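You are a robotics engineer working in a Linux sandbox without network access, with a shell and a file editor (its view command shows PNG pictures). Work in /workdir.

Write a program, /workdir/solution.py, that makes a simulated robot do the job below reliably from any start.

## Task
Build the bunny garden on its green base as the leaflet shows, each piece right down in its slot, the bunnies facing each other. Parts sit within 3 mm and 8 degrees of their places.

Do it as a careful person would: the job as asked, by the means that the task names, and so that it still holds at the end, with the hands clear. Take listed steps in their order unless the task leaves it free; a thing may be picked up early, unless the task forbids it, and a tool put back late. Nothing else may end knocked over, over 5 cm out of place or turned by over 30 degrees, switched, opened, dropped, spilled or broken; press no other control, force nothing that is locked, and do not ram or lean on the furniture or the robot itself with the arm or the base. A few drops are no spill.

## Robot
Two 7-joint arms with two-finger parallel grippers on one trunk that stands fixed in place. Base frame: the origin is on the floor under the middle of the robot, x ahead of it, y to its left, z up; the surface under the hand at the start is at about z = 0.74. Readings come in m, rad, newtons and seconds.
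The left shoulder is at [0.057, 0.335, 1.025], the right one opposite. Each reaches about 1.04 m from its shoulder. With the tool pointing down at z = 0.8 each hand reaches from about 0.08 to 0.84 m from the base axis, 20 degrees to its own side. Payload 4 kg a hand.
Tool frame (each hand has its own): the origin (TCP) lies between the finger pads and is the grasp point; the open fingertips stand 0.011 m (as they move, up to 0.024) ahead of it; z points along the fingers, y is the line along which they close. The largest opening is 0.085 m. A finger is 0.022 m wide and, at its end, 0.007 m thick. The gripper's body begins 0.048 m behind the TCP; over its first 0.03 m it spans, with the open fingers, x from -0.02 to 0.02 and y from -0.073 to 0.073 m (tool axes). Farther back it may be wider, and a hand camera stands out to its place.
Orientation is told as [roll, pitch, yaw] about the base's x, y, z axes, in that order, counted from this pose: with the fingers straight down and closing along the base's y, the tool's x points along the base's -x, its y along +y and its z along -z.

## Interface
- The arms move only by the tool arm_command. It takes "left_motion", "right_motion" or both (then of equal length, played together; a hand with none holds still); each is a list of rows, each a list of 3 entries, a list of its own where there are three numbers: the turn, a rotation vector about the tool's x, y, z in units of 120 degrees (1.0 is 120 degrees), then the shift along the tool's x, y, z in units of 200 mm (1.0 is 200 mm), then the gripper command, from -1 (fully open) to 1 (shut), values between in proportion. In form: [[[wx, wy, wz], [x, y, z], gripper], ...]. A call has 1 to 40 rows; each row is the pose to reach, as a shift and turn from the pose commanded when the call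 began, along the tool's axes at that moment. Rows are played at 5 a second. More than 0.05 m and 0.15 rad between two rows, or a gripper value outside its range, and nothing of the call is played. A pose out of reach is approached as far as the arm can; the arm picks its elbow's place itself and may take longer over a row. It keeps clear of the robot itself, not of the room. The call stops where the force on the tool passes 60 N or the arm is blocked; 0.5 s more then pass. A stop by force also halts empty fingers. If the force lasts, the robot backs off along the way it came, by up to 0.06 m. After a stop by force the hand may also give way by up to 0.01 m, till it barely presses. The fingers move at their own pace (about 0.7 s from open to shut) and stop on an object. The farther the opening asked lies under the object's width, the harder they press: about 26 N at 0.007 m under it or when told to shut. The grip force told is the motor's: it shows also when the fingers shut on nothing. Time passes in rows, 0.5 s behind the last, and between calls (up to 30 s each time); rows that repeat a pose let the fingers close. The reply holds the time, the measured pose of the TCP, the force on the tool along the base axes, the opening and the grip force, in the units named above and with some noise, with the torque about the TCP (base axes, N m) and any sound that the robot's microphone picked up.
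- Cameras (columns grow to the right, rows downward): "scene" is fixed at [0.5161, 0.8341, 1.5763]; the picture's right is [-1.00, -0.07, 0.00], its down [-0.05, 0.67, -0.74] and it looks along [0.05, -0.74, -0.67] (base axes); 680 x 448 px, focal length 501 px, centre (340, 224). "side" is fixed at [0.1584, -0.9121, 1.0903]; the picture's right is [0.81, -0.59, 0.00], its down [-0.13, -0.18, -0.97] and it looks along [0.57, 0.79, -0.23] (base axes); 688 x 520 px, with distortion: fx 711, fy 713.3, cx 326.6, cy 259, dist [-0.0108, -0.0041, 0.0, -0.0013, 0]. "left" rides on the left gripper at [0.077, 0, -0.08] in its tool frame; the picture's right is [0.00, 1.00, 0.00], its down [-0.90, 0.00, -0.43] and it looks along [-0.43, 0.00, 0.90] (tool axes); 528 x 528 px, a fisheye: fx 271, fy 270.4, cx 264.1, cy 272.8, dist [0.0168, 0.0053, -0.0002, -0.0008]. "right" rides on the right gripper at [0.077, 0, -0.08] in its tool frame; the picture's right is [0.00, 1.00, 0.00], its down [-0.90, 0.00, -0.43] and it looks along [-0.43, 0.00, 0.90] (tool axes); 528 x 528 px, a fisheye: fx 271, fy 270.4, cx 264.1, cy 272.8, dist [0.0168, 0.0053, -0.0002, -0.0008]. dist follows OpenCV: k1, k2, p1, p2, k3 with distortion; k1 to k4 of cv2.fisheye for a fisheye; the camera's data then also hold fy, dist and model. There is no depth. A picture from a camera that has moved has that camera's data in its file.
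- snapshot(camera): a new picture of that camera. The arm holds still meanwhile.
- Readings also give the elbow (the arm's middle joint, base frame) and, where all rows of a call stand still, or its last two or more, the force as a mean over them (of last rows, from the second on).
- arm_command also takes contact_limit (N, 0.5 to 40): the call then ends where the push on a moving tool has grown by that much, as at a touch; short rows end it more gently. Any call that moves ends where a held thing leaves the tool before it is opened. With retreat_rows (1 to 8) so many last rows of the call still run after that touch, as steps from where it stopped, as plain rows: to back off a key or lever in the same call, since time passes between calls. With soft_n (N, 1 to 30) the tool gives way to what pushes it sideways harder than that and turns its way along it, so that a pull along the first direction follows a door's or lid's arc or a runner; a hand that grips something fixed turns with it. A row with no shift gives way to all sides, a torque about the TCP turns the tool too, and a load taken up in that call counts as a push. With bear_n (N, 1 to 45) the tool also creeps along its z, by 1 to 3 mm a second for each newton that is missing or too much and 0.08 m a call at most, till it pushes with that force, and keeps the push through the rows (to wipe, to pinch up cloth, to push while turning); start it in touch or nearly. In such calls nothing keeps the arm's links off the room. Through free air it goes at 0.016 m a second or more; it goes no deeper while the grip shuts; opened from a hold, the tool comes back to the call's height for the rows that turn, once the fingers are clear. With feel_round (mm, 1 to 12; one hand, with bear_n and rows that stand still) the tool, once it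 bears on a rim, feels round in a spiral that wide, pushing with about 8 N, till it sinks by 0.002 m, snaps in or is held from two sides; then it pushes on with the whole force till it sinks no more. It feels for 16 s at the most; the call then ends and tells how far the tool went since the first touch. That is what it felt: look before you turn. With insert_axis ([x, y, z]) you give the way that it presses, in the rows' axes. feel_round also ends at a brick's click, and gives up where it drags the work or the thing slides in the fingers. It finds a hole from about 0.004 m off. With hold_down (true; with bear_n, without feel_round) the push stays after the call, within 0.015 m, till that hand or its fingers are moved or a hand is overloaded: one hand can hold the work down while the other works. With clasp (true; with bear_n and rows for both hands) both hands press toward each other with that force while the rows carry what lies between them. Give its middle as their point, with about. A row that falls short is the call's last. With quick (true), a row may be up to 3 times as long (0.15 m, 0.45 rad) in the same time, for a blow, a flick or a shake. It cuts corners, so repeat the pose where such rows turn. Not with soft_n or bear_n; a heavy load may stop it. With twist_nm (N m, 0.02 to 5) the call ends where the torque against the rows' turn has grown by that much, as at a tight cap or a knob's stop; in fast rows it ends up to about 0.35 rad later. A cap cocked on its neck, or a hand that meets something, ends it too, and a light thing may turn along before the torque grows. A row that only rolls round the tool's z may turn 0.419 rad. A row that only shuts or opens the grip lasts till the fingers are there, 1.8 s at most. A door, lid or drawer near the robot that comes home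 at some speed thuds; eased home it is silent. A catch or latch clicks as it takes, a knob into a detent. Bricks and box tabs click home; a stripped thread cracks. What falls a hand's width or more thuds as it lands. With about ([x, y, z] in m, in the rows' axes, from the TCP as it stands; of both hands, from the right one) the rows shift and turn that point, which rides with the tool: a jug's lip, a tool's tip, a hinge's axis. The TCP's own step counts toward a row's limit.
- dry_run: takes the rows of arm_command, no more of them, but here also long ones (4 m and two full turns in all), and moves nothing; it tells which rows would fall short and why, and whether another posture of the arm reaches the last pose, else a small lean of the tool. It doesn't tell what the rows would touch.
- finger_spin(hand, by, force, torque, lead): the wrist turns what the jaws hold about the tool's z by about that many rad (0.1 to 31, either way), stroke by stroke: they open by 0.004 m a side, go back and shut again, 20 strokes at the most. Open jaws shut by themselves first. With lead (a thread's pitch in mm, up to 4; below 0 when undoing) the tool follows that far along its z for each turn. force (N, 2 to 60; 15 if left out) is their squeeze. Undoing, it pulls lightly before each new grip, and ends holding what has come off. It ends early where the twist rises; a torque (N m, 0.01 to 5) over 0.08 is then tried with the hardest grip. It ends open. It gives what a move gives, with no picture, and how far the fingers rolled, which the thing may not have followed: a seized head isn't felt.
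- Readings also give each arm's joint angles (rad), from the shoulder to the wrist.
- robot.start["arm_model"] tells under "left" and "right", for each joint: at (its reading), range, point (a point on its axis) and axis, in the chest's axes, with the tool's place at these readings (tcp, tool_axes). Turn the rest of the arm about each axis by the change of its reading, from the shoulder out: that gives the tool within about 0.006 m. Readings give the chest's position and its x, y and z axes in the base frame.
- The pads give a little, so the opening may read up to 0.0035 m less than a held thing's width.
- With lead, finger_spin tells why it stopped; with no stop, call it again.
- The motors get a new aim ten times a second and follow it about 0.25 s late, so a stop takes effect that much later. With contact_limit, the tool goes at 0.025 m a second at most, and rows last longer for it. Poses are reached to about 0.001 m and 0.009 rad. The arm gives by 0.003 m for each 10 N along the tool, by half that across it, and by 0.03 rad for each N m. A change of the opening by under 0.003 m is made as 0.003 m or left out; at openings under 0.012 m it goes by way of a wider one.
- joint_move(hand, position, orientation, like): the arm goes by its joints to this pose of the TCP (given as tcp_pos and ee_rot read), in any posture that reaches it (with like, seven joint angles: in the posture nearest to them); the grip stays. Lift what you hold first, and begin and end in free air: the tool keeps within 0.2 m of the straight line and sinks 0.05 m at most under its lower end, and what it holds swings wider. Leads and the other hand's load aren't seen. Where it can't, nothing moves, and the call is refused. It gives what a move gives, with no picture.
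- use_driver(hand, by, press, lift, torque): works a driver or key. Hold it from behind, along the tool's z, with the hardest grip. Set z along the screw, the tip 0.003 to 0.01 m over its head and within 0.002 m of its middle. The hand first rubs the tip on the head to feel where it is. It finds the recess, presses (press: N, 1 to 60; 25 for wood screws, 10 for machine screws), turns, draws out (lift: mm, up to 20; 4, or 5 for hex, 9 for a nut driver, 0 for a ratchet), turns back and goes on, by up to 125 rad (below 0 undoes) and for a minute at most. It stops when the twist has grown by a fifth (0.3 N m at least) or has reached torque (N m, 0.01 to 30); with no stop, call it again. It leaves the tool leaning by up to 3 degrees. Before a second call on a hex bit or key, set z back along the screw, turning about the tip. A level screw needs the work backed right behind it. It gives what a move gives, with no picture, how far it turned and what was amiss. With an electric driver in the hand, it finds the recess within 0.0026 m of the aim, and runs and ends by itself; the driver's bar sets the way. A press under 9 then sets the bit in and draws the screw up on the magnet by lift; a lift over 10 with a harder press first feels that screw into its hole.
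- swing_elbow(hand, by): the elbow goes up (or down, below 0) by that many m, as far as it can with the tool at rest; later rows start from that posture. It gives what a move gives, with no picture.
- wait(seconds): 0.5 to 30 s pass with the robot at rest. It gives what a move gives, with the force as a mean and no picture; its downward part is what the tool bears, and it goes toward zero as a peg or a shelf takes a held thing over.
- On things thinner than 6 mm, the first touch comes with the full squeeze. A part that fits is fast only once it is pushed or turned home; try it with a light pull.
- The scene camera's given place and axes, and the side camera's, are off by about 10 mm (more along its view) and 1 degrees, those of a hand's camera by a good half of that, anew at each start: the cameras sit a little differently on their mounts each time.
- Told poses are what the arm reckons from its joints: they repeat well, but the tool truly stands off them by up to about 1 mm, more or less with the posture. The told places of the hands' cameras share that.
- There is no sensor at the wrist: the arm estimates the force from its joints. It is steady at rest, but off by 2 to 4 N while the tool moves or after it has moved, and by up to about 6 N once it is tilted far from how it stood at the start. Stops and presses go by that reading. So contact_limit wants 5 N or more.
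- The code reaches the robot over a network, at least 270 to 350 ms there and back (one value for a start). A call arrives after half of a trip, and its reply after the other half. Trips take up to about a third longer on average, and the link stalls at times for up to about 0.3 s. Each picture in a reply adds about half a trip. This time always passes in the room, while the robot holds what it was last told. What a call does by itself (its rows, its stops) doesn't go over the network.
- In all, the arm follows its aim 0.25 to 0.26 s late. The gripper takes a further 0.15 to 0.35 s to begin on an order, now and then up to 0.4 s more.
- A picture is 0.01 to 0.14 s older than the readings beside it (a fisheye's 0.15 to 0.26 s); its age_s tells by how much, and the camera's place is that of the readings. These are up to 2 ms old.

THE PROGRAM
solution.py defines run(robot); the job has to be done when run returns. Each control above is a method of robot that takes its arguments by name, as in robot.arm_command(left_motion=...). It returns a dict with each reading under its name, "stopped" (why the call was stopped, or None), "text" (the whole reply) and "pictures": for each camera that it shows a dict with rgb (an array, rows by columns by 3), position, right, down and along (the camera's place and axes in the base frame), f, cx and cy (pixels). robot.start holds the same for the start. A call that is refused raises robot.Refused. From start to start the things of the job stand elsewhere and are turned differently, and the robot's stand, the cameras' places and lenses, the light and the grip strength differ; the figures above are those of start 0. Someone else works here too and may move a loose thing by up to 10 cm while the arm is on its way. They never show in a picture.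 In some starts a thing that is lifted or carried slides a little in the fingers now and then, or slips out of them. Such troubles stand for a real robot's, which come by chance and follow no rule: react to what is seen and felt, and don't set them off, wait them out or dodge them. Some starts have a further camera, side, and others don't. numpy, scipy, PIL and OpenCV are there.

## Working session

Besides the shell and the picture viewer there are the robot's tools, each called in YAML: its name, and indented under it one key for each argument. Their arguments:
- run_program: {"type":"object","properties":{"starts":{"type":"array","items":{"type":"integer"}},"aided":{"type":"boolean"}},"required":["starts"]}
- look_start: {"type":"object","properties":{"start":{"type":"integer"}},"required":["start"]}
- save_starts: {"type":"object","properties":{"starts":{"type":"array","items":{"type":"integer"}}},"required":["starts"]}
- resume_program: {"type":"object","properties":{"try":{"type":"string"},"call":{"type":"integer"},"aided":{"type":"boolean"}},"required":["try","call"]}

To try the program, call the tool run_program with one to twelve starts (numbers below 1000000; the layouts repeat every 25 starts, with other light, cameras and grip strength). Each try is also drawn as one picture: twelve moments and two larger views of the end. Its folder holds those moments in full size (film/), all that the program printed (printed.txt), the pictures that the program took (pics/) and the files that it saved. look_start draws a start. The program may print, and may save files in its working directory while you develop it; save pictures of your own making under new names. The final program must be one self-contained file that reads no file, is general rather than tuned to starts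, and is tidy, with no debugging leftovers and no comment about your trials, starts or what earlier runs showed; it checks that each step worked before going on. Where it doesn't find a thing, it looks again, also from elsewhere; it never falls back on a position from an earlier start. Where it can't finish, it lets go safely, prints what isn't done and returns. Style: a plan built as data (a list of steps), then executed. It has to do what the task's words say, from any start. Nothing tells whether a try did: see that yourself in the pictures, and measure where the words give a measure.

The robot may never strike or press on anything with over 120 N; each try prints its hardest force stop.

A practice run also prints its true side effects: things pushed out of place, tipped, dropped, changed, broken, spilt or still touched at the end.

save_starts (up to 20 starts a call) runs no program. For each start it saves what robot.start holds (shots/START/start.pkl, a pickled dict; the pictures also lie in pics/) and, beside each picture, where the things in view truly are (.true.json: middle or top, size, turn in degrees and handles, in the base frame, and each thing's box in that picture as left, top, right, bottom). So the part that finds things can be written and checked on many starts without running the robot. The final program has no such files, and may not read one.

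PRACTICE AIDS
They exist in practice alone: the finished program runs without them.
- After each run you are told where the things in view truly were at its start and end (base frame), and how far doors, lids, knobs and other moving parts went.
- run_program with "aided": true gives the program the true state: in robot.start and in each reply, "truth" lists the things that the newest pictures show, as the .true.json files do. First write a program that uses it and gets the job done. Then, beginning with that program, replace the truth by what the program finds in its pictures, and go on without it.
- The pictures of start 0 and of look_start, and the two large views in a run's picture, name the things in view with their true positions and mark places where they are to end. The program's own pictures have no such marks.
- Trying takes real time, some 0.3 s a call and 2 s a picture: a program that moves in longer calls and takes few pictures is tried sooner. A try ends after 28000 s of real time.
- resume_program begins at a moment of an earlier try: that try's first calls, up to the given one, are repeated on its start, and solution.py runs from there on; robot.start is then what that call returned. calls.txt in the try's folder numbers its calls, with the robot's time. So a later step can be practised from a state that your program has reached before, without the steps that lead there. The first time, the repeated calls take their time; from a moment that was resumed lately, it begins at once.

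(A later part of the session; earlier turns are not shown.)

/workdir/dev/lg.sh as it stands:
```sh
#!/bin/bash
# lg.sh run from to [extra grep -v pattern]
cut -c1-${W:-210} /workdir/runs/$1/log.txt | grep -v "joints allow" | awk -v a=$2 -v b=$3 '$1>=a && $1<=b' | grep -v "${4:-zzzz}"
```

```bash
cd /workdir && sed -n 291,560p src/7_job.py; cat dev/tail.py; cat build.sh
```

```text
        """Slides the base a little if a seat is out of reach, and tells whether it lay well already."""
        base, scene = self.scene.one('base'), self.scene
        if self.base_origin is None:
            self.base_origin = base.pose
        elif np.all(np.array(apart(base.pose, self.base_approved)) < (8 * MM, 4 * DEG)):
            return True
        haul = ease_base(base, self.base_origin, scene.seats, [self.plan.index(step) for step in self.undone()], scene.things)
        self.base_approved = haul.drop.place if haul else base.pose
        if haul:
            self.take_hold(haul)
            self.arm.line(self.arm.tool @ inverse(haul.pick.tool) @ haul.drop.tool, 0.004, contact_limit=2 * GUARD)
            scene.move_board(base, self.arm.tool @ inverse(haul.grasp.tool))
            self.arm.grip(haul.drop.opening)
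            self.arm.rise()
            self.unsure = True
        return not haul

    def call_helper(self, tool, held):
        """Brings the free hand to where it sees a piece that the other holds with this pose of its tool."""
        arm, helper = self.arm, self.helper
        helper.park()
        gripper = Thing('hand', held.pose @ arm.grasp.tool, hand_shape(round(arm.width / MM)))
        view = viewpoint(helper.side, helper.aim, arm.side, [tool, arm.tool], held, gripper, self.scene.things, helper.can_travel)
        log('   view', view is not None and (np.round(view[:3, 3] - held.middle, 2), np.round(wrist_angles(helper.side, view), 1), round(np.arccos(-view[2, 2]) / DEG)))  # DEV
        if view is not None:
            with suppress(Mishap):
                helper.travel(view, OPEN)

    def both_looks(self, board):
        """A picture from each hand, set right by the board."""
        arm, shots = self.arm, [self.arm.look(), self.helper.look()]
        if board and not self.scene.align(board, shots, [shots[0].hand] + arm.held):
            raise Doubt(f'the {board.kind} is not where it was')
        return shots

    def see_load(self, shots):
        """The held piece's pose in the tool frame; the arm notes how it has slid."""
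        arm = self.arm
        fit = fit_in_hand(arm.load, shots, self.scene.things)
        log('   held', round(fit.support, 2), int(fit.length), in_hand(arm, shots[0], fit), versus(arm.load.kind, fit.pose))  # DEV
        if fit.support < GONE / 2 and fit.length > 150:
            raise Mishap(f'the {arm.load.kind} does not lie in the fingers as it should')
        if fit.support < GONE:
            return arm.load.pose
        seen = inverse(shots[0].tool) @ fit.pose
        change = seen @ inverse(arm.load.pose)
        slid = pose(change[:3, 3] * (X + Z), spin(spin_of(change[:3, :3]) * Y)) @ arm.load.pose
        arm.load.pose = seen if arm.load.kind in ROUND else slid
        return seen

    def has_slid(self, grasp):
        return np.any(np.array(apart(grasp.tool, self.arm.grasp.tool)) > (4 * MM, 5 * DEG))

    def guide_offset(self, kind, shots, hiders):
        """How far the tops of the pieces on which this kind rides stand off their places."""
        offsets = []
        for guide in self.scene.all(*RIDES_ON[kind]):
            slot, fit = self.scene.slot_under(guide), fit_in_slot(guide, shots, self.scene.things + hiders)
            log('   guide', guide.kind, round(fit.support, 2), int(fit.length), slot is not None and np.round((inverse(slot) @ fit.pose)[:3, 3] / MM, 1), round(tilt_of(fit.pose) / DEG, 1))  # DEV
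            if slot is None or fit.length > 100 and (fit.support < GONE or apart(slot, fit.pose)[1] > 6 * DEG):
                raise Mishap(f'the {guide.kind} does not stand as it should')
            offsets.append((fit.pose - slot)[:3] @ (0, 0, 1.7 * guide.shape.middle[2], 1) * (X + Y))
        return np.mean(offsets, axis=0)

    def insert(self, place, board, grasp):
        """Lowers the piece through each gate over a slot, lined up by sight; false if it needs a new plan."""
        arm, kind = self.arm, self.arm.load.kind
        slot, corners = inverse(board.pose) @ place, SHAPES[kind].corners
        gates = GATES[kind] if board.kind == 'base' else (HOLE_DEPTH,)
        foot = np.array([(0, y, 0) for y in (-0.02, 0.02)]) if kind == 'roof' else corners[corners[:, 2] < 2 * MM]
        tries = dict.fromkeys(gates, 0)
        while max(tries.values()) < len(NUDGES):
            shots = self.both_looks(board)
            load, place = self.see_load(shots), board.pose @ slot
            held, up = Thing(kind, shots[0].tool @ load), place[:3, 2]
            heights = carry(inverse(place) @ held.pose, foot)[:, 2] - foot[:, 2]
            tool = place @ inverse(load)
            rise = fingers_rise(tool, arm.width, self.scene.things)
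            log('   at', np.round((inverse(place) @ held.pose)[:3, 3] / MM, 1), np.round(spin_of(place[:3, :3].T @ held.pose[:3, :3]) / DEG, 1), 'h %.1f..%.1f rise %.1f' % (heights.min() / MM, heights.max() / MM, rise / MM))  # DEV
            if heights.max() < min(rise + 3 * MM, gates[-1] - 1.2 * MM):
                return True
            if self.has_slid(grasp):
                return False
            gate = next((gate for gate in gates if heights.max() > gate - 3 * MM), gates[-1])
            if kind == 'roof' or gate > SLOT_DEPTH:
                tool = shifted(tool, self.guide_offset(kind, shots, [held, shots[0].hand]))
            tool = arm.tool @ inverse(shots[0].tool) @ shifted(tool, place[:3, :2] @ NUDGES[tries[gate]] * MM)
            tries[gate] += 1
            if heights.min() < gate + 2 * MM:
                arm.line(shifted(arm.tool, (gate + 4 * MM - heights.min()) * up), 0.004)
            arm.settle(shifted(tool, (gate + 3 * MM) * up), carry(load, foot))
            end = next((lower + 8 * MM for lower in gates if lower < gate), max(rise - 1.3 * MM, 0))
            if arm.line(shifted(tool, max(gate - 10 * MM, end) * up), 0.0013, contact_limit=TOUCH) and end < gate - 10 * MM:
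                arm.line(shifted(tool, end * up), 0.003, contact_limit=TOUCH)
        raise Mishap(f'the {kind} does not go into its slot')

    def set_down(self, place, grasp):
        """Lowers the piece onto a level top; false if it needs a new plan."""
        arm = self.arm
        self.see_load(self.both_looks(None))
        if self.has_slid(grasp):
            return False
        tool = place @ arm.grasp.tool
        tool = shifted(tool, fingers_rise(tool, arm.width, self.scene.things) * Z)
        arm.line(shifted(tool, 5 * MM * Z), 0.006)
        arm.line(tool, 0.0013, contact_limit=TOUCH)
        return True

    def bring(self, drop, board):
        """Carries the piece to its place and lowers it; false if it needs a new plan."""
        arm, kind, grasp = self.arm, self.arm.load.kind, self.arm.grasp
        self.helper.park()
        arm.carry_over(drop.tool, self.scene.things)
        self.focus = Thing(kind, drop.place).middle
        self.see_load([self.checked_look()])
        if self.has_slid(grasp):
            return False
        hover = (GATES[kind][0] if board and board.kind == 'base' else SLOT_DEPTH) + 14 * MM
        tool = within_reach(arm.side, shifted(drop.place @ arm.grasp.tool, hover * (drop.place[:3, 2] if board else Z)))
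        self.call_helper(tool, Thing(kind, shifted(drop.place, hover / 2 * Z)))
        arm.lower(tool)
        return self.insert(drop.place, board, grasp) if board else self.set_down(drop.place, grasp)

    def press_down(self, piece, place, sides):
        """Presses a bunny, which the fingers can't lower all the way, down into its pocket."""
        others = [thing for thing in self.scene.things if thing is not piece]
        press = plan_press(place, others, {side: self.arms[side].aim for side in sides})
        if press:
            side, tool = press
            arm = self.arm if len(sides) == 1 else self.use(side)
            outside = within_reach(side, shifted(tool, 1.3 * STAND_OFF * Z))
            arm.travel(outside, PRESS_GAP + 8 * MM)
            arm.lower(outside)
            if arm.line(shifted(tool, 12 * MM * Z), 0.004, contact_limit=TOUCH):
                arm.grip(PRESS_GAP)
                arm.line(shifted(tool, -MM * Z), 0.0013, contact_limit=GUARD)
                log('   PRESS', np.round((inverse(place) @ arm.tool - inverse(place) @ tool)[:3, 3] / MM, 1), round(tilt_of(tool) / DEG), round(arm.gap / MM, 1))  # DEV
                arm.line(shifted(arm.tool, 3 * MM * Z))
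                arm.grip(PRESS_GAP + 8 * MM)
            arm.line(outside, 0.008)
            arm.rise()

    def let_go(self, drop, board):
        """Opens the fingers, draws back and checks that the piece stays as it was put."""
        arm, scene = self.arm, self.scene
        piece, = arm.held
        piece.pose = scene.slot_under(piece, 0.02) if board else drop.place
        scene.things.append(piece)
        arm.load = scene.held = None
        arm.grip(drop.opening)
        arm.line(shifted(arm.tool, STAND_OFF * drop.away), 0.007)
        arm.rise()
        if board and piece.kind in BUNNIES:
            log('   loose', versus(piece.kind, arm.look() and piece.pose))  # DEV
            self.press_down(piece, piece.pose, [arm.side])
        shots = self.both_looks(board)
        others = [thing for thing in scene.things if thing is not piece] + [shots[0].hand]
        fit = fit_placed(piece, shots, others) if board else best_fit(piece.kind, [piece.pose], shots, others)
        distance, angle = apart(fit.pose, piece.pose)
        log('   placed', round(fit.support, 2), int(fit.length), np.round((fit.pose - piece.pose)[:3, 3] / MM, 1), round(angle / DEG, 1), versus(piece.kind, fit.pose))  # DEV
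        self.helper.park()
        if fit.support < FOUND or board and (distance > 2.5 * MM or angle > 4.5 * DEG):
            raise Mishap(f'the {piece.kind} may not stand as it should')
        piece.pose, self.focus = fit.pose, None

    def put(self, step, goals):
        for _ in range(6):
            drop, board = self.choose_drop(step, goals), None
            if drop is None:
                self.hand_over(step)
                continue
            log('DROP', step.name, describe(drop))  # DEV
            if self.scene.slot_under(Thing(step.kind, drop.place)) is not None:
                board = min(self.scene.all('base', 'rack'), key=lambda board: apart(board.pose, drop.place)[0])
            if self.bring(drop, board):
                return self.let_go(drop, board)
        raise Mishap(f'the {step.kind} keeps sliding in the fingers')

    def press_again(self, step):
        """Presses a bunny that is caught in its pocket, every other time, and tells whether it did."""
        piece = step.kind in BUNNIES and step.seat is not None and self.seated(step, 8 * MM, 18 * DEG)
        if not piece or self.moves[step.name] % 2:
            return False
        self.unsure, self.focus = True, piece.middle
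        self.press_down(piece, self.scene.one('base').pose @ step.seat, SIDES)
        return True

    def advance(self, step):
        """Brings a step's piece one move nearer to its seat; the last piece is followed by a look at the whole."""
        goals = []
        if not self.arm.load:
            if not self.place_base() or self.press_again(step):
                return
            transfer, goals = self.choose_transfer(step)
            self.pick(transfer)
        self.put(step, goals)
        self.trusted = []
        if not self.undone():
            self.unsure, self.focus = True, self.scene.one('base').middle

    def lay_down(self):
        """Leaves the piece in the hand on a free spot, upright if it may be, and has it looked for there."""
        arm, scene, kind = self.arm, self.scene, self.arm.load.kind
        rests = [(rest, 0) for rest in resting_places(kind, scene.things, scene.area, np.eye(3))]
        drop = None if by_edges(kind, arm.grasp) else plan_drop(arm.side, arm.grasp, kind, rests, scene.things)
        spots = free_spots(scene.things, scene.area, 4) or [np.r_[arm.tool[:2, 3], TABLE_Z]]
        tools = [leaning_tool(spot, 0, 0) for spot in spots]
        tools = [shifted(tool, (tool[2, 3] + MM - lowest_point(tool, arm.load)) * Z) for tool in tools]
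        tool = drop.tool if drop else min(tools, key=partial(strain, arm.side))
        self.helper.park()
        arm.carry_over(tool, scene.things, STAND_OFF)
        if arm.line(shifted(tool, 8 * MM * Z), 0.004, contact_limit=TOUCH):
            arm.line(tool, 0.0013, contact_limit=TOUCH)
        arm.load = scene.held = None
        self.unsure, self.focus = True, tool[:3, 3]
        arm.grip(min(arm.width + 16 * MM, OPEN))
        arm.line(shifted(arm.tool, STAND_OFF * (drop.away if drop else Z)), 0.007)

    # ------------------------------------------------------------ the whole job

    def attempt(self, name, action):
        """Runs an action; after a mishap the table has to be looked at anew, mostly with empty hands."""
        self.moves[name] += 1
        try:
            action()
        except Mishap as mishap:
            print(f'{name}: {mishap}')
            log('MISHAP', name, mishap)  # DEV
            self.unsure, self.bad_grip = True, not isinstance(mishap, Doubt)
            if self.scene.held and not self.arm.load:
                self.focus, self.scene.held = self.arm.tool[:3, 3], None

    def next_action(self):
        """The name of what is to be done now, and how."""
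        if self.arm.load and self.unsure and self.bad_grip:
            return 'laying a piece down', self.lay_down
        if self.unsure:
            return 'looking', self.take_stock
        if not self.arm.load:
            self.step = self.next_step()
        return self.step.name, partial(self.advance, self.step)

    def build(self):
        """Works through the steps, and goes back to any that came undone."""
        for arm in [*self.arms.values()] * 2:
            if apart(arm.aim, arm.home)[0] > 0.02:
                self.attempt('getting ready', arm.unwind)
        while self.unsure or self.arm.load or self.next_step():
            name, action = self.next_action()
            if self.moves[name] >= MOST_LOOKS:
                break
            self.attempt(name, action)

    def finish(self):
        if self.arm.load:
            self.attempt('letting go', self.lay_down)
        for arm in self.arms.values():
            self.attempt('clearing the hands', arm.park)


def run(robot):
    start_log(robot)  # DEV
    builder = Builder(robot, make_plan())
    builder.build()
    builder.finish()
    left = builder.undone()
    print('Not done: ' + ', '.join(step.name for step in left) if left else 'The bunny garden is built.')


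# ================= development only
import pickle, time, os
LOG, NOW, TRUTH, METAS, CALLS = [None], [0.0], [[]], [], [0]
NAMES = {'garden base':'base','picket fence':'fence','hutch door wall':'door','hutch window wall':'window','hutch roof':'roof','green tree half':'green tree','pink tree half':'pink tree','wooden carrot':'carrot','black garden bunny':'black bunny','beige garden bunny':'beige bunny'}
np.set_printoptions(precision=3, suppress=True, linewidth=200)
def log(*a):
    if LOG[0]: LOG[0].write('%4d %5.0f ' % (CALLS[0], NOW[0]) + ' '.join(map(str, a)).replace('np.float64', '').replace('np.float32', '') + '\n'); LOG[0].flush()
def start_log(robot):
    LOG[0] = open('log.txt', 'w'); meta = open('meta.pkl', 'wb')
    command, snapshot = robot.arm_command, robot.snapshot
    for side in SIDES:
        if side not in robot.start.setdefault('pictures', {}):
            r = snapshot(camera=side); robot.start['pictures'][side] = r['pictures'][side]
            robot.start.update({k: v for k, v in r.items() if k.startswith(side)})
    def arm_command(**k):
        r = command(**k); NOW[0] = r['t']; CALLS[0] += 1
        extra = [l for l in r['text'].split('\n') if l and not l.startswith(('t:', 'left_', 'right_', 'chest', 'truth', 'left joints allow', 'right joints allow'))]
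        side = 'left' if 'left_motion' in k else 'right'
        if extra and (not r['stopped'] or 'force on the tool changed' not in r['stopped']): log('   ~', side, str(extra)[:260])
        elif extra: log('   ~ touch', r[side + '_contact_force'])
        return r
    def snap(**k):
        r = snapshot(**k); TRUTH[0] = r.get('truth') or []; CALLS[0] += 1
        return r
    robot.arm_command, robot.snapshot = arm_command, snap
    look, play = Arm.look, Arm.play
    def looked(self):
        s = look(self); b = BUILDER[0]
        pickle.dump(dict(call=CALLS[0], side=self.side, lens={k: v for k, v in s.lens.items() if k != 'rgb'}, tool=s.tool, gap=self.gap, mount=self.mount,
                         load=self.load and (self.load.kind, self.load.pose), truth=TRUTH[0], things=[(t.kind, t.pose) for t in b.scene.things], q=self.reading[self.side + '_joint angles']), meta); meta.flush()
        return s
    def played(self, poses, **k):
        ok = play(self, poses, **k)
        if not ok and 'contact_limit' not in k: log('   ~ short', self.side, np.round((self.tool - poses[-1])[:3, 3] / MM, 1), round(apart(self.tool, poses[-1])[1] / DEG, 1), self.reading[self.side + '_joint angles'], np.round(wrist_angles(self.side, poses[-1]), 2), round(reach_of(self.side, poses[-1]), 3))
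        return ok
    Arm.look, Arm.play = looked, played
    init = Builder.__init__
    def inited(self, *a): BUILDER[0] = self; init(self, *a)
    Builder.__init__ = inited
BUILDER = [None]
def true_things(truth):
    out = []
    for t in (truth.get('things', []) if isinstance(truth, dict) else truth):
        if t.get('name') in NAMES: out.append((NAMES[t['name']], np.array(t['centre']), t['yaw'], t.get('tilt', 0)))
    return out
def versus(kind, place):
    m = Thing(kind, place).middle; c = [t for t in true_things(TRUTH[0]) if t[0] == kind]
    if not c: return ''
    t = min(c, key=lambda t: np.linalg.norm(t[1] - m)); per = 360 if kind in BUNNIES + ('base',) else 180
    return '| vs truth %s y%.0f t%.0f/%d' % (np.round((m - t[1]) / MM, 1), 0 if kind in ROUND else (yaw_of(place) / DEG - t[2] + per / 2) % per - per / 2, tilt_of(place) / DEG, t[3])
def in_hand(arm, shot, fit):
    p = inverse(shot.tool) @ fit.pose
    return '%s %s' % (np.round((p - arm.load.pose)[:3, 3] / MM, 1), np.round(spin_of(p[:3, :3] @ arm.load.pose[:3, :3].T) / DEG, 1))
def describe(x):
    if isinstance(x, Transfer):
        d = x.drop or x.pick; g = x.grasp.tool; tip = g[:3, 3] + fingertip(x.grasp.width) * g[:3, 2]
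        return '%s cost %.1f w%.0f tip %s lean %.0f | pick %s q %s r %.3f | drop %.1f q %s r %.3f' % (x.side, x.cost, x.grasp.width / MM, np.round(tip / MM), np.arccos(-g[2, 2]) / DEG, describe(x.pick), np.round(wrist_angles(x.side, x.pick.tool), 1), reach_of(x.side, x.pick.tool), d.cost, np.round(wrist_angles(x.side, d.tool), 1), reach_of(x.side, d.tool))
    return '%.1f at %s tilt %.0f open %.0f %s' % (x.cost, np.round(x.place[:3, 3], 3), tilt_of(x.place) / DEG, x.opening / MM, 'up' if x.away is Z else 'back')
def log_scene(b):
    log('scene lacks', {k: b.scene.lacking(k) for k in COUNTS if b.scene.lacking(k)}, 'seated', ''.join('X' if b.seated(s) else '.' for s in b.plan))
#!/bin/bash
# build.sh [final | experiment file]
cd /workdir
if [ "$1" = final ]; then cat src/[0-9]*.py | grep -v '# DEV$' > solution.py; else cat src/[0-9]*.py dev/tail.py $1 > solution.py; fi
python3 -c "import ast;ast.parse(open('solution.py').read())" && wc -l solution.py
```

```bash
cd /workdir && cat src/4_scene.py
```

```text
# ---------------------------------------------------------------- finding things

CELL = 4 * MM
GRID = np.stack(np.meshgrid(np.arange(0.38, 1.08, CELL), np.arange(-0.72, 0.72, CELL), indexing='ij'), axis=-1)
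MAIN_COLOUR = {kind: shape.solids[0].colour for kind, shape in SHAPES.items()}
LOOSE, ON_BOARD, LEVEL = belief(6, 12), belief((4, 4, 1), (0.15, 0.15, 3)), belief((3, 3, 0.5), (0.7, 0.7, 5))
DIRECTIONS = Rotation.random(400, 0).apply(Z)
GONE, FOUND, SURE, PLAIN = 0.2, 0.3, 0.5, 0.6


def top_view(shots, height, values, doubt=0.2):
    """A value per pixel, averaged over the shots on a level plane; doubt lowers it where few of them see it."""
    points = np.dstack([GRID, np.full(GRID.shape[:2], height)])
    total = count = 0
    for shot, value in zip(shots, values):
        pixels = shot.project(points)
        seen = look_up(shot.unblocked, pixels)
        total, count = total + seen * look_up(value, pixels), count + seen
    return total / (count + doubt)


def peaks(scores, count, spacing):
    """The cells of the highest scores that lie apart from each other."""
    rows, columns = np.nonzero((scores == ndimage.maximum_filter(scores, int(spacing / CELL))) & (scores > 0))
    order = np.argsort(-scores[rows, columns])[:count]
    return list(zip(rows[order], columns[order]))


def match_oblong(view, inner, outer, yaws, count):
    """Places and yaws at which the view is high in an inner rectangle and low in the rest of an outer one."""
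    cells = np.stack(np.meshgrid(*[np.arange(-62, 63) * CELL / MM] * 2, indexing='ij'), axis=-1)
    scores = []
    for yaw in yaws:
        local = cells @ spin(Z * yaw)[:2, :2]
        within, around = (np.all(np.abs(local - box[:2]) < np.array(box[2:]) / 2, axis=-1) for box in (inner, outer))
        around &= ~within
        kernel = within / within.sum() - around / around.sum()
        scores.append(cv2.filter2D(view, -1, kernel, borderType=cv2.BORDER_CONSTANT))
    best = np.argmax(scores, axis=0)
    return [flat_pose(*GRID[cell], TABLE_Z, yaws[best[cell]]) for cell in peaks(np.max(scores, axis=0), count, 0.15)]


def rough_places(kind, shots, count):
    """Poses at which the colours in the shots suggest a board or the leaflet."""
    values = [shot.likeness(MAIN_COLOUR[kind]) for shot in shots]
    if kind == 'leaflet':
        view = top_view(shots, TABLE_Z, values)
        return match_oblong(view, (8, 0, 16, 420), (0, 0, 32, 470), np.arange(-40, 41, 2) * DEG, count)
    corners = SHAPES[kind].solids[0].corners
    size = np.ptp(corners, axis=0)[:2] / MM
    view = top_view(shots, TABLE_Z + corners[:, 2].max(), values)
    return match_oblong(view, (0, 0, *size), (0, 0, *size + 24), np.arange(0, 180, 3) * DEG, count)


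def fit_fixture(kind, starts, shots, others):
    """Fits of a board or of the leaflet from these starts, the best first."""
    ranked = search(kind, starts, shift_grid(10, 0, 2.5), shots, others, width=3)
    fits = [refine(Thing(kind, start), shots, others, ON_BOARD, spans=(8, 4, 2)) for _, start in ranked]
    return sorted(fits, key=lambda fit: -fit.merit)


def both_ways(poses):
    return [start @ way for start in poses for way in (np.eye(4), HALF_TURN)]


def calibrate(shots):
    """The camera's mount, from views of the base; None if too few of them show it."""
    ways = both_ways(rough_places('base', shots, 1))
    if not ways:
        return None
    guesses = [[search('base', [way], shift_grid(21, 18, 3), [shot], [], width=2.5)[0] for shot in shots] for way in ways]
    best = np.argmax([sum(score for score, _ in row) for row in guesses])
    mount, level, starts = np.eye(4), ways[best], [start for _, start in guesses[best]]
    posture = np.linalg.inv(belief(0.35, 0.08))

    def as_pose(values):
        return pose(values[:3], spin(values[3:]))

    for attempt in range(3):
        views = []
        for shot, start in zip(shots, starts):
            shot.camera = shot.told @ mount
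            fit = refine(Thing('base', start), [shot], [], belief(10, 2), spans=(6, 4, 2, 2) if attempt < 2 else (2, 2))
            if fit.support > 0.4 and fit.length > 700:
                weight = np.linalg.cholesky(np.linalg.inv(np.linalg.inv(fit.information) + posture)).T
                views.append((shot.told, inverse(shot.camera) @ fit.pose, weight))
        if len(views) < 3:
            return None

        def misfit(values):
            seat = level @ as_pose(values[6:])
            parts = [values[:3] / (8 * MM), values[3:6] / DEG, [(seat[2, 3] - TABLE_Z) / (0.3 * MM)], seat[:2, 2] / (0.1 * DEG)]
            for told, seen, weight in views:
                placed = told @ as_pose(values[:6]) @ seen
                parts.append(weight @ np.r_[placed[:3, 3] - seat[:3, 3], spin_of(placed[:3, :3] @ seat[:3, :3].T)])
            return np.concatenate(parts)

        values = least_squares(misfit, np.zeros(12), x_scale=MM, loss='soft_l1', f_scale=2).x
        mount, level = as_pose(values[:6]), level @ as_pose(values[6:])
        starts = [level] * len(shots)
    for shot in shots:
        shot.camera = shot.told @ mount
    return mount


def error_from(seat_pose, piece):
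    """How far a piece is off a seat, and by what angle, taking its symmetry into account."""
    relative = inverse(seat_pose) @ piece.pose
    yaw = yaw_of(relative)
    like = yaw if piece.kind in ROUND else 0 if piece.kind in BUNNIES else np.pi * round(yaw / np.pi)
    return apart(flat_pose(0, 0, 0, like), relative)


def resting_turns(kind):
    """Ways in which a piece may stand or lie, and for each the yaws that look different."""
    half, full = np.arange(0, 180, 15), np.arange(0, 360, 20)
    if kind in ROUND:
        ways = [(Z * 0, [0]), (Y * 90, full)]
    elif kind in BUNNIES:
        ways = [(axis, full) for axis in (Z * 0, X * 103, X * -103, X * 70, X * -70, Y * 100, Y * -95)]
    elif kind == 'roof':
        ways = [(Z * 0, half), (X * 90, full), (Y * 132, full)]
    else:
        ways = [(Z * 0, half), (X * 90, full), (X * 70, full)]
    return [spin(Z * yaw * DEG) @ spin(axis * DEG) for axis, yaws in ways for yaw in yaws]


def support_height(points, things):
    """The height of the table or the board under each point."""
    heights = np.full(len(points), TABLE_Z)
    for thing in things:
        if thing.kind in BOARDS:
            local = carry(inverse(thing.pose), points)
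            for solid in thing.shape.solids:
                over = solid.outside(np.c_[local[:, :2], np.full(len(local), solid.middle[2])]) < -MM
                top = points[:, 2] - local[:, 2] + solid.corners[:, 2].max()
                heights[over] = np.maximum(heights, top)[over]
    return heights


def depth_in_support(kind, place, things):
    """How far a piece at this pose would be sunk into what is under it."""
    points = carry(place, SHAPES[kind].cloud)
    return (support_height(points, things) - points[:, 2]).max()


def nearest_shots(shots, point, count):
    seeing = [shot for shot in shots if look_up(shot.unblocked, shot.project(point[None]))[0] > 0.5]
    return sorted(seeing, key=lambda shot: np.linalg.norm(shot.camera[:3, 3] - point))[:count]


def table_area(shots):
    """How far inside the table's outline each cell lies."""
    view = top_view(shots, TABLE_Z, [shot.likeness('table') for shot in shots])
    patches, count = ndimage.label(ndimage.binary_opening(view > 0.6, np.ones((7, 7))))
    sizes = ndimage.sum(patches > 0, patches, range(count + 1))
    cells = np.argwhere(sizes[patches] >= 0.2 * sizes.max())[:, ::-1].astype(np.int32)
    area = cv2.fillConvexPoly(np.zeros(view.shape, np.uint8), cv2.convexHull(cells), 1)
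    return ndimage.distance_transform_edt(np.pad(area, 1))[1:-1, 1:-1] * CELL


def colour_spots(kind, shots, things, area, count):
    """Points at which the shots agree on the piece's colour, and that no known thing accounts for."""
    values = [shot.stains(MAIN_COLOUR[kind], things) for shot in shots]
    if kind in BUNNIES:
        values = [np.maximum(value, 0.5 * shot.stains('wood', things)) for shot, value in zip(shots, values)]
    heights = TABLE_Z + np.array([6, 18, 30, 42, 54]) * MM
    blur = 1.2 if kind in ROUND + BUNNIES else 4
    views = [ndimage.gaussian_filter(top_view(shots, height, values, 0.8), blur) for height in heights]
    scores = np.max(views, axis=0)
    scores = (scores - 0.7 * ndimage.uniform_filter(scores, int(20 + 10 * blur))) * (area > 0)
    return [np.r_[GRID[cell], heights[np.argmax(views, axis=0)[cell]]] for cell in peaks(scores, count, 0.04) if scores[cell] > 0.1]


@lru_cache(maxsize=None)
def aspects(kind):
    """Points on a piece about its middle, their colours, and how fully each shows from each of the directions."""
    shape = SHAPES[kind]
    points = np.random.default_rng(0).choice(shape.cloud, 200, replace=False)
    solids = [shape.solids[index] for index in np.argmin([solid.outside(points) for solid in shape.solids], axis=0)]
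    normals = np.array([solid.planes[np.argmax(solid.planes @ np.r_[point, 1]), :3] for solid, point in zip(solids, points)])
    shown = [(cast(way, points, [Thing(kind, np.eye(4))])[0] < MM) * np.maximum(normals @ way, 0) for way in DIRECTIONS]
    return np.float32(points - shape.middle), [solid.colour for solid in solids], np.float32(shown)


def likely_poses(kind, spot, shots, things, count):
    """Poses of any turn, unlike each other, at which a piece near a spot best accounts for the colours in the shots."""
    (points, colours, shown), random = aspects(kind), np.random.default_rng(0)
    (colours, layers), step, size = np.unique(colours, return_inverse=True), SHAPES[kind].radius / 16, 55
    cells, views = spot + step * (np.indices([size] * 3).transpose(1, 2, 3, 0) - size // 2), []
    for shot in shots:
        open_view = shot.unblocked * (1 - shot.cover([thing for thing in things if thing.kind not in FIXTURES]))
        gains = [shot.unblocked * shot.stains(colour, things) - open_view * (1 - shot.likeness(colour)) for colour in colours]
        views.append((shot.camera[:3, 3] - spot, np.ravel([look_up(gain, shot.project(cells)) for gain in gains])))
    turns, middles = Rotation.random(400, random).as_matrix(), random.normal(0, 4 * step, (400, 3))
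    scores = np.full(len(turns), -np.inf)
    for spread in np.geomspace(1, 0.1, 100):
        new_turns = spin(random.normal(0, 0.35 * spread, middles.shape)) @ turns
        new_middles = middles + random.normal(0, 3 * spread * step, middles.shape)
        places = np.clip((points @ new_turns.swapaxes(1, 2) + new_middles[:, None]) / step + size / 2, 0, size - 1)
        index = places.astype(np.int32) @ np.int32([size ** 2, size, 1]) + layers * size ** 3
        new_scores = sum(dot(gain[index], shown[np.argmax(way @ new_turns @ DIRECTIONS.T, axis=1)]) for way, gain in views)
        better = new_scores > scores
        turns[better], middles[better], scores[better] = new_turns[better], new_middles[better], new_scores[better]
    chosen = []
    for index in np.argsort(-scores):
        place = pose(spot + middles[index] - turns[index] @ SHAPES[kind].middle, turns[index])
        if len(chosen) < count and all(error_from(other, Thing(kind, place))[1] > 15 * DEG for other in chosen):
            chosen.append(place)
    return chosen


def best_fit(kind, starts, shots, others):
    """The best fit of a piece from these starts; one that rests level on its support is preferred."""
    rated = []
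    for start in starts:
        fit = refine(Thing(kind, start), shots, others, LOOSE, spans=(5, 3, 2))
        holed = kind in ('carrot', *FLAT) or support_height(fit.pose[None, :3, 3], others)[0] > TABLE_Z + BASE_HEIGHT - MM
        sunk = depth_in_support(kind, fit.pose, others) - SLOT_DEPTH * holed
        rated.append((fit.merit * (1 - 0.5 * ramp(sunk, 1.5 * MM, 5 * MM)), fit))
        up = np.sign(fit.pose[2, 1]) * fit.pose[:3, 1] if kind in FLAT else fit.pose[:3, 2]
        if up[2] > np.cos((8 if kind in FLAT else 12) * DEG) and kind != 'roof':
            level = turned(fit.pose, turn_between(up, Z), Thing(kind, fit.pose).middle if kind in FLAT else fit.pose[:3, 3])
            rise = depth_in_support(kind, level, others)
            rise -= HOLE_DEPTH * (kind == 'carrot' and rise > HOLE_DEPTH / 2)
            fit = refine(Thing(kind, shifted(level, rise * Z)), shots, others, LEVEL, spans=(4, 3, 2))
            rated.append((fit.merit * 1.1, fit))
    return max(rated, key=lambda entry: entry[0])[1]


def fit_piece(kind, spot, thorough, shots, things):
    """The best fit of a piece whose colour was seen at a spot; a thorough search counts on its lying anyhow."""
    shots, shape = nearest_shots(shots, spot, 4), SHAPES[kind]
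    others = [thing for thing in things if np.linalg.norm(thing.middle - spot) < thing.shape.radius + 0.1]
    heart = shape.cloud[shape.solids[0].outside(shape.cloud) < MM].mean(0) if kind in ROUND + BUNNIES else shape.middle
    starts = [pose(spot - rotation @ heart, rotation) for rotation in resting_turns(kind)]
    starts = [shifted(start, depth_in_support(kind, start, others) * Z) for start in starts]
    shifts = shift_grid(9 if kind in ROUND + BUNNIES else 21, 6, 3) - (0, 0, 3 * MM)
    fit = best_fit(kind, [start for _, start in search(kind, starts, shifts, shots[:3], others)[:6]], shots, others)
    for flipping in (False, True):
        if fit.support < PLAIN and thorough and shots:
            middle = carry(fit.pose, shape.middle)
            starts = ([turned(fit.pose, np.pi * axis, middle) for axis in fit.pose[:3, :3].T] if flipping
                      else likely_poses(kind, spot, shots, things, 16))
            ranked = search(kind, starts, shift_grid(8, 8, 2) if flipping else shift_grid(4, 4, 2), shots, others)
            starts = [refine(Thing(kind, start), shots, others, LOOSE, spans=(8, 6)).pose for _, start in ranked[:6]]
            fit = best_fit(kind, [fit.pose, *starts], shots, others)
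    return fit


def find_pieces(kind, count, shots, things, area, slots):
    """Up to so many pieces of a kind that are not among the known things, loose or caught in one of the slots."""
    fits, found = [], []
    searches = [partial(fit_piece, kind, spot, rank <= count)
                for rank, spot in enumerate(colour_spots(kind, shots, things, area, count + 3))]
    for look_for in searches + [partial(fit_caught, Thing(kind, slot), 45) for slot in slots]:
        if sum(fit.support > SURE and fit.length > 100 for fit in fits) < count or kind in FLAT:
            fits.append(look_for(shots, things))
    for fit in sorted(fits, key=lambda fit: -fit.merit):
        piece = Thing(kind, fit.pose)
        if fit.support > FOUND and fit.length > 100 and not any(overlap(piece, other) for other in things + found):
            found.append(piece)
    return found[:count]


def overlap(piece, other):
    """Whether a piece would take up much the same room as another thing."""
    if other.kind in FIXTURES or np.linalg.norm(piece.middle - other.middle) > piece.shape.radius + other.shape.radius:
        return False
    points = carry(inverse(other.pose) @ piece.pose, piece.shape.cloud)
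    return np.mean(np.min([solid.outside(points) for solid in other.shape.solids], axis=0) < MM) > 0.25


def fit_in_slot(piece, shots, others):
    """Fits a piece whose foot is in a slot, where it may lean or stand too high."""
    turn = (2, 3, 2) if piece.kind == 'roof' else (4, 2, 1.5) if piece.kind in FLAT else (3, 3, 3)
    prior = belief((0.8, 0.8, 1.5), turn, piece.pose[:3, :3], piece.pose[:3, 3] - piece.middle)
    return refine(piece, shots, others, prior, spans=(5, 3, 2))


def fit_caught(piece, along, shots, things):
    """Fits a piece that is caught askew or too high in a slot, and up to so many millimetres along it."""
    shots, (x, y, z) = nearest_shots(shots, piece.middle, 4), piece.pose[:3, :3].T
    others = [thing for thing in things if np.linalg.norm(thing.middle - piece.middle) < thing.shape.radius + 0.1]
    leans, pitches = ((-10, 0, 10), range(-15, 16, 5)) if piece.kind in FLAT else ((-12, -6, 0, 6, 12),) * 2
    starts = [turned(piece.pose, (lean * x + pitch * y) * DEG, piece.pose[:3, 3] + 5 * MM * z) for lean, pitch in product(leans, pitches)]
    shifts = np.array([a * x + b * z for a, b in product(range(-along, along + 1, 3), range(2, 11, 2))]) * MM
    fits = [refine(Thing(piece.kind, start), shots, others, belief(2, 4), spans=(4, 3, 2))
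            for _, start in search(piece.kind, starts, shifts, shots[:3], others)[:2]]
    return max(fits, key=lambda fit: fit.merit)


def fit_placed(piece, shots, others):
    """Fits a piece that should be right down in its slot, but may not be."""
    firm = fit_in_slot(piece, shots, others)
    caught = fit_caught(piece, 3, shots, others) if firm.support < 0.7 and firm.length > 100 else firm
    return caught if caught.merit > firm.merit + 0.08 else firm


def fit_in_hand(load, shots, things):
    """Fits a piece that the first shot's hand holds; it can only have slid along the pads and turned between them."""
    tool, others = shots[0].tool, things + [shots[0].hand]
    held, tcp, (x, y, z) = Thing(load.kind, tool @ load.pose), tool[:3, 3], tool[:3, :3].T
    stiff, frame = 1.5 if load.kind in ROUND else 0.7, (tool[:3, :3], tcp - held.middle)
    firm = refine(held, shots, others, belief((1, 0.5, 1), (stiff, 1.5, stiff), *frame), spans=(4, 3, 2))
    if firm.support > 0.7 or firm.length < 100:
        return firm
    shifts = np.array([a * x + b * z for a, b in product(np.arange(-12, 12.1, 1.5) * MM, repeat=2)])
    starts = [turned(held.pose, y * angle * DEG, tcp) for angle in range(-40, 41, 4)]
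    fits = [refine(Thing(load.kind, start), shots, others, belief((2.5, 0.5, 2.5), (stiff, 4, stiff), *frame), spans=(4, 3, 2))
            for _, start in search(load.kind, starts, shifts, shots, others)[:3]]

    def rating(fit):
        distance, angle = apart(inverse(fit.pose) @ tool, inverse(held.pose) @ tool)
        return fit.merit - 0.1 / len(shots) * (fit is not firm) - 0.005 * distance / MM - 0.003 * angle / DEG

    return max([firm] + [fit for fit in fits if fit.support > FOUND], key=rating)


COUNTS = {kind: 4 if kind in ('fence', 'carrot') else 1 for kind in SHAPES}


class Scene:
    """What is known of the things on the table; seats are the kinds and poses of the places on the base."""

    def __init__(self, seats):
        self.seats, self.things, self.area, self.held = seats, [], None, None

    def all(self, *kinds):
        return [thing for thing in self.things if thing.kind in kinds]

    def one(self, kind):
        return next(iter(self.all(kind)), None)

    @property
    def pieces(self):
        return [thing for thing in self.things if thing.kind not in FIXTURES]

    def lacking(self, kind):
        return COUNTS[kind] - len(self.all(kind)) - (kind == self.held)

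    def slots(self):
        boards = [(board, RACK_SLOTS if board.kind == 'rack' else self.seats) for board in self.all('rack', 'base')]
        return [(kind, board.pose @ slot) for board, slots in boards for kind, slot in slots]

    def slot_under(self, piece, within=4 * MM):
        """The slot in which a piece stands, turned the way the piece is."""
        for kind, slot in sorted(self.slots(), key=lambda entry: entry[0] != piece.kind):
            if (kind == piece.kind or kind in FLAT and piece.kind in FLAT) and apart(slot, piece.pose)[0] < within:
                return slot @ flat_pose(0, 0, 0, np.pi * round(yaw_of(inverse(slot) @ piece.pose) / np.pi))
        return None

    def move_board(self, board, place):
        """Moves a board together with what is on it."""
        for piece in self.pieces:
            if support_height(piece.pose[None, :3, 3], [board])[0] > TABLE_Z:
                piece.pose = place @ inverse(board.pose) @ piece.pose
        board.pose = place

    def align(self, board, shots, hiders):
        """Refits a board, and sets each shot right by it; tells whether the shots show it."""
        others, level = self.things + hiders, flat_pose(*board.pose[:2, 3], TABLE_Z, yaw_of(board.pose))
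        fit = refine(board, shots, others, belief((3, 3, 0.3), (0.1, 0.1, 1.5)), spans=(7, 4), anchor=level)
        log('   board', round(fit.support, 2), int(fit.length), np.round((fit.pose - board.pose)[:3, 3] / MM, 1))  # DEV
        if fit.support < GONE:
            return False
        self.move_board(board, fit.pose)
        for shot in shots:
            fit = refine(board, [shot], others, belief(0.8, 0.15, pivot=shot.camera[:3, 3] - board.middle), spans=(4, 2))
            log('     shot', round(fit.support, 2), int(fit.length), np.round((fit.pose - board.pose)[:3, 3] / MM, 1))  # DEV
            shot.move(board.pose @ inverse(fit.pose))
        return True

    def doubted(self, shot, hiders):
        """The things that a shot should show clearly, but doesn't."""
        near = [thing for thing in self.things
                if 0.12 < np.linalg.norm(thing.middle - shot.camera[:3, 3]) < 0.32 and thing.kind != 'leaflet']
        fits = [refine(thing, [shot], self.things + hiders, belief(1.2, 0.5 if thing.kind in FIXTURES else 3), spans=(4, 2))
                for thing in near]
        log('   doubt', [(t.kind, round(f.support, 2), int(f.length)) for t, f in zip(near, fits) if f.support < 0.3 and f.length > 60])  # DEV
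        return [thing for thing, fit in zip(near, fits) if fit.support < GONE and fit.length > 3500 * thing.shape.radius]

    def update(self, shots):
        """Refits what the shots show, forgets what is gone, and looks for all that is lacking."""
        if self.area is None:
            self.area = table_area(shots)
        for board in self.all(*BOARDS):
            fit = fit_fixture(board.kind, [board.pose], shots, [thing for thing in self.things if thing is not board])[0]
            if fit.length > 1500 and fit.support < FOUND:
                self.things.remove(board)
            elif fit.length > 1500 and np.any(np.array(apart(fit.pose, board.pose)) > (1.5 * MM, DEG)):
                self.move_board(board, fit.pose)
        self.find_fixtures(shots)
        for piece in self.pieces:
            self.refit(piece, nearest_shots(shots, piece.middle, 4))
        self.fill_slots(shots)
        for kind in sorted(MAIN_COLOUR, key=lambda kind: -SHAPES[kind].radius):
            if kind not in FIXTURES and self.lacking(kind) > 0:
                slots = [slot for owner, slot in self.slots() if kind in FLAT and owner in (kind, 'fence')
                         and all(apart(slot, piece.pose)[0] > 4 * MM for piece in self.pieces)]
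                self.things += find_pieces(kind, self.lacking(kind), shots, self.things, self.area, slots)

    def refit(self, piece, shots):
        others, slot = [thing for thing in self.things if thing is not piece], self.slot_under(piece)
        if len(shots) < 2 or all(np.linalg.norm(shot.camera[:3, 3] - piece.middle) > 0.36 for shot in shots):
            return
        fit = best_fit(piece.kind, [piece.pose], shots, others)
        if slot is not None:
            slotted = fit_placed(Thing(piece.kind, slot), shots, others)
            fit = slotted if slotted.support > 0.8 * fit.support else fit
            if fit.support > FOUND and piece.kind not in BUNNIES and apart(slot, piece.pose)[0] < apart(slot, fit.pose)[0] < 4.5 * MM:
                fit.pose[:3, 3] = (fit.pose + piece.pose)[:3, 3] / 2
        log('   refit', piece.kind, round(fit.support, 2), int(fit.length), np.round((fit.pose - piece.pose)[:3, 3] / MM, 1))  # DEV
        if fit.length > 5000 * piece.shape.radius:
            piece.pose = fit.pose
            if fit.support < FOUND:
                self.things.remove(piece)

    def find_fixtures(self, shots):
        for kind in ('base', 'leaflet', 'rack', 'tray'):
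            if self.lacking(kind):
                starts = [start for start in rough_places(kind, shots, 3)
                          if all(apart(start, thing.pose)[0] > 0.12 for thing in self.all(*FIXTURES))]
                fits = fit_fixture(kind, both_ways(starts) if kind in ('base', 'rack') else starts, shots, self.things)
                found = [Thing(kind, fit.pose) for fit in fits if fit.support > FOUND and fit.length > 1000]
                if kind == 'rack' and any(self.lacking(flat) for flat in FLAT):
                    found.sort(key=lambda rack: -self.filling(rack, shots))
                self.things += found[:1]

    def filling(self, rack, shots):
        pieces = [Thing(kind, rack.pose @ slot) for kind, slot in RACK_SLOTS]
        return sum(refine(piece, nearest_shots(shots, piece.middle, 3), [rack, *pieces], belief(1, 2), spans=(3,)).support
                   for piece in pieces)

    def fill_slots(self, shots):
        guesses = [Thing(kind, slot) for kind, slot in self.slots() if self.lacking(kind)]
        guesses = [guess for guess in guesses if all(np.linalg.norm(guess.middle - piece.middle) > 12 * MM
                                                     for piece in self.all(guess.kind))]
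        for hiding in (guesses, []):
            for guess in guesses:
                if self.lacking(guess.kind) and guess not in self.things:
                    fit = fit_in_slot(guess, nearest_shots(shots, guess.middle, 4), self.things + hiding)
                    if FOUND < fit.support < SURE and guess.kind in FLAT and not hiding:
                        caught = fit_caught(guess, 45, shots, self.things)
                        loose = fit_piece(guess.kind, guess.middle, True, shots, self.things)
                        fit = max(fit, caught, loose, key=lambda option: option.merit + 0.1 * (option is fit))
                    if fit.support > (SURE if hiding else FOUND) and fit.length > 5000 * guess.shape.radius:
                        guess.pose = fit.pose
                        self.things.append(guess)
```

```bash
cd /workdir && dev/lg.sh 019_start22 300 380 | cut -c1-230 | head -50; cat dev/m.py; cat dev/b_plan.py; cat dev/b_drop.py | head -50
```

```text
 300   663      settle [0.2 0.1 0.6]
 303   666    board 0.75 2822 [-0.2  0.  -0. ]
 303   666      shot 0.77 1485 [0.1 0.2 0.3]
 303   666      shot 0.76 1330 [ 0.2 -0.5 -0.2]
 303   666    held 0.41 28 [-0.  -0.  -0.2] [ 0.  -0.1  0. ] 
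 303   666    at [-0.4  0.1  0.6] [-0.3  0.3  0. ] h 0.5..0.7 rise 0.0
 308   672    board 0.74 2993 [ 0.4 -0.1 -0.3]
 308   672      shot 0.76 1564 [ 0.2  0.1 -0.3]
 308   672      shot 0.74 1433 [ 0.1 -0.4 -0. ]
 308   672    placed 0.77 142 [-0.   0.1  1. ] 0.8 
 310   685 PICK black bunny right cost 4.5 w44 tip [ 0. -4.  8.] lean 23 | pick 1.2 at [ 0.6   -0.279  0.749] tilt 0 open 51 back q [ 1.1 -0.8] r 0.547 | drop 2.5 q [ 0.8 -1.9] r 0.595
 312   689    doubt []
 314   695    seen 0.66 350 [ 0.6 -0.3  0.2] [-0.3  0.3 -1.8] | vs truth [ 0.1 -1.1  0. ] y-1 t0/0
 317   702    grip 43.9 [-0.2  0.2 -0.2]
 318   703 DROP black bunny 2.5 at [0.652 0.034 0.75 ] tilt 0 open 53 back
 320   708    doubt []
 320   708    held 0.67 444 [-1.4  0.4  0.1] [-0.  -1.   0.2] | vs truth [ 1.4  0.1 -0.1] y0 t1/0
 320   708    view (array([0.  , 0.17, 0.12]), array([1.2, 0.8]), 45)
 322   717    ~ right ['heard: thud']
 323   719 DROPPED black bunny [0.647 0.034] from 101 gap 0.0
 323   719 MISHAP black bunny the black bunny was dropped
 333   737    refit fence 0.59 192 [-0.  -0.2 -0. ]
 333   737    refit fence 0.57 140 [ 0.4 -0.5  0.6]
 333   737    refit fence 0.57 161 [ 0.3 -0.6  0.1]
 333   737    refit door 0.52 70 [-0.3 -0.1 -0.2]
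 333   737    refit window 0.0 0 [0. 0. 0.]
 333   737    refit roof 0.66 2035 [-0.2  0.   0.2]
 333   737    refit green tree 0.7 487 [-0.2 -0.1 -0. ]
 333   737    refit pink tree 0.81 608 [-0.1 -0.4  0.2]
 333   737    refit egg 0.89 192 [ 0.  -0.2 -0.6]
 333   737 scene lacks {} seated XXXXXX..........
 333   737 MISHAP black bunny no way was found to take the black bunny
 341   774    refit beige bunny 0.59 322 [ 0.  -0.   0.1]
 341   774    refit door 0.46 89 [-0.3 -0.3 -0.2]
 341   774    refit window 0.21 7 [-0.3  0.1 -0. ]
 341   774    refit roof 0.64 1841 [-0.1 -0.1  0.1]
 341   774    refit green tree 0.68 748 [-0.1 -0.   0.3]
 341   774    refit pink tree 0.68 780 [0.1 0.  0.3]
 341   774    refit egg 0.85 212 [ 0.  -0.   0.2]
 341   774    refit black bunny 0.54 902 [ 0.3 -0.2 -0. ]
 341   774 scene lacks {} seated XXXXXX..........
 341   774 MISHAP black bunny no way was found to take the black bunny
 349   803    refit beige bunny 0.56 321 [-0.3 -0.1 -0.1]
 349   803    refit door 0.46 87 [-0.3 -0.3 -0.2]
 349   803    refit window 0.26 7 [-0.  -0.  -0.5]
 349   803    refit roof 0.65 1846 [-0.1 -0.  -0. ]
 349   803    refit green tree 0.67 735 [-0.1 -0.1 -0. ]
 349   803    refit pink tree 0.68 773 [ 0.1 -0.   0.2]
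 349   803    refit egg 0.83 214 [-0. -0.  0.]
 349   803    refit black bunny 0.54 906 [-0.2  0.  -0.3]
exec(open('/workdir/dev/env.py').read())
from PIL import Image
def metas(run):
    out={}
    with open(f'/workdir/runs/{run}/meta.pkl','rb') as f:
        while True:
            try: m=pickle.load(f)
            except Exception: break
            m['run']=run; out[m['call']]=m
    fs=sorted((f for f in glob.glob(f'/workdir/runs/{run}/pics/*.png') if not os.path.basename(f).startswith('000')),key=lambda f:int(os.path.basename(f).split('_')[0]))
    for m,f in zip(out.values(),fs[len(fs)-len(out):] if len(fs)>len(out) else fs): m['file']=f
    return out
def shot_of(m):
    p=dict(m['lens']); f=m['file']
    p['rgb']=np.array(Image.open(f).convert('RGB')); s=Shot(p,m['tool'],m['gap'],m['mount']); s.side=m['side']; return s
def things_of(m): return [Thing(k,p) for k,p in m['things']]
def held_of(m): return m['load'] and Thing(m['load'][0],m['tool']@m['load'][1])
exec(open('/workdir/dev/m.py').read())
def load_case(f):
    things,area,new=pickle.load(open(f,'rb'))
    b=Builder.__new__(Builder); b.plan=make_plan(); b.scene=Scene([(s.kind,s.seat) for s in b.plan]); b.scene.things=[Thing(*t) for t in things]; b.scene.area=area; b.moves=Counter(); b.errands=[]
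    return b,[b.scene.things[i] for i in new]
if __name__=='__main__':
  for f in sys.argv[1:]:
    b,new=load_case(f)
    if not new or tilt_of(new[0].pose)<3*DEG: continue
    p=new[0]; step=next((s for s in b.undone() if s.kind==p.kind),None)
    if not step: continue
    b.candidates=lambda s:[p]; t0=time.process_time()
    try: t,g=b.choose_transfer(step); txt='%s %s c%.0f w%.0f %s'%(t.piece.kind if t.piece is not p else '',t.side,t.cost,t.grasp.width/MM,'-> t%.0f z%.3f'%(tilt_of(t.drop.place)/DEG,t.drop.place[2,3]) if t.drop else 'relay')
    except Mishap as e: txt='NO WAY '+str([e.kind for e in b.errands])
    print(f[10:-4].replace('start',''),p.kind,'t%.0f'%(tilt_of(p.pose)/DEG),p.middle[:2].round(2),txt,'%.0fs'%(time.process_time()-t0),flush=True)
"""b_drop.py [-p] [-k kind] runs.. : re-finds (and plans for) each dropped piece from the look after the drop"""
exec(open('/workdir/dev/m.py').read())
import re
def events(run):
    out=[]
    for l in open(f'/workdir/runs/{run}/log.txt'):
        m=re.search(r'MISHAP .* the (.*) (was dropped|slipped out)',l)
        if m: out.append((int(l.split()[0]),m.group(1)))
    return out
def builder_at(M,c,area):
    b=Builder.__new__(Builder); b.plan=make_plan(); b.scene=Scene([(s.kind,s.seat) for s in b.plan]); b.scene.things=things_of(M[c]); b.scene.area=area; b.moves=Counter(); b.errands=[]
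    return b
def area_of(M): return table_area([shot_of(M[c]) for c in list(M)[:14]])
def case(M,call,kind,area):
    cs=[c for c in M if c>call][:4]; b=builder_at(M,cs[0],area); shots=[shot_of(M[c]) for c in cs]
    tr={tuple(t[1]):t for c in cs for t in true_things(M[c]['truth']) if t[0]==kind}
    tr=[t for t in tr.values() if all(np.linalg.norm(t[1]-p.middle)>0.006 for p in b.scene.all(kind))]
    return b,shots,tr
if __name__=='__main__':
  args=sys.argv[1:]; only=args[args.index('-k')+1] if '-k' in args else ''
  for run in [a for a in args if a[0]=='0']:
    M=metas(run); area=area_of(M)
    for call,kind in events(run):
        if only not in kind or not [c for c in M if c>call]: continue
        b,shots,tr=case(M,call,kind,area); old=list(b.scene.things); t0=time.process_time(); b.scene.update(shots); dt=time.process_time()-t0
        new=[p for p in b.scene.all(kind) if p not in old]; txt=''
        for p in new:
            f=refine(p,shots,b.scene.things,belief(.3,.3),spans=(2,)); e=min([np.linalg.norm(t[1]-p.middle)/MM for t in tr],default=-1)
            txt+=' found t%.0f s%.2f e%.0f'%(tilt_of(p.pose)/DEG,f.support,e)+(' BAD' if e>3.5 else '')
        where=[(next((x.kind for x in b.scene.all('base','rack','tray') if support_height(t[1][None],[x])[0]>TABLE_Z),'table'),round((t[1][2]-TABLE_Z)/MM),int(t[3])) for t in tr]
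        pickle.dump(([(t.kind,t.pose) for t in b.scene.things],area,[b.scene.things.index(p) for p in new]),open(f'/tmp/case_{run}_{call}.pkl','wb'))
        print(run[:3]+run[9:],call,kind,where,txt or 'NONE','%.0fs'%dt,flush=True)
```

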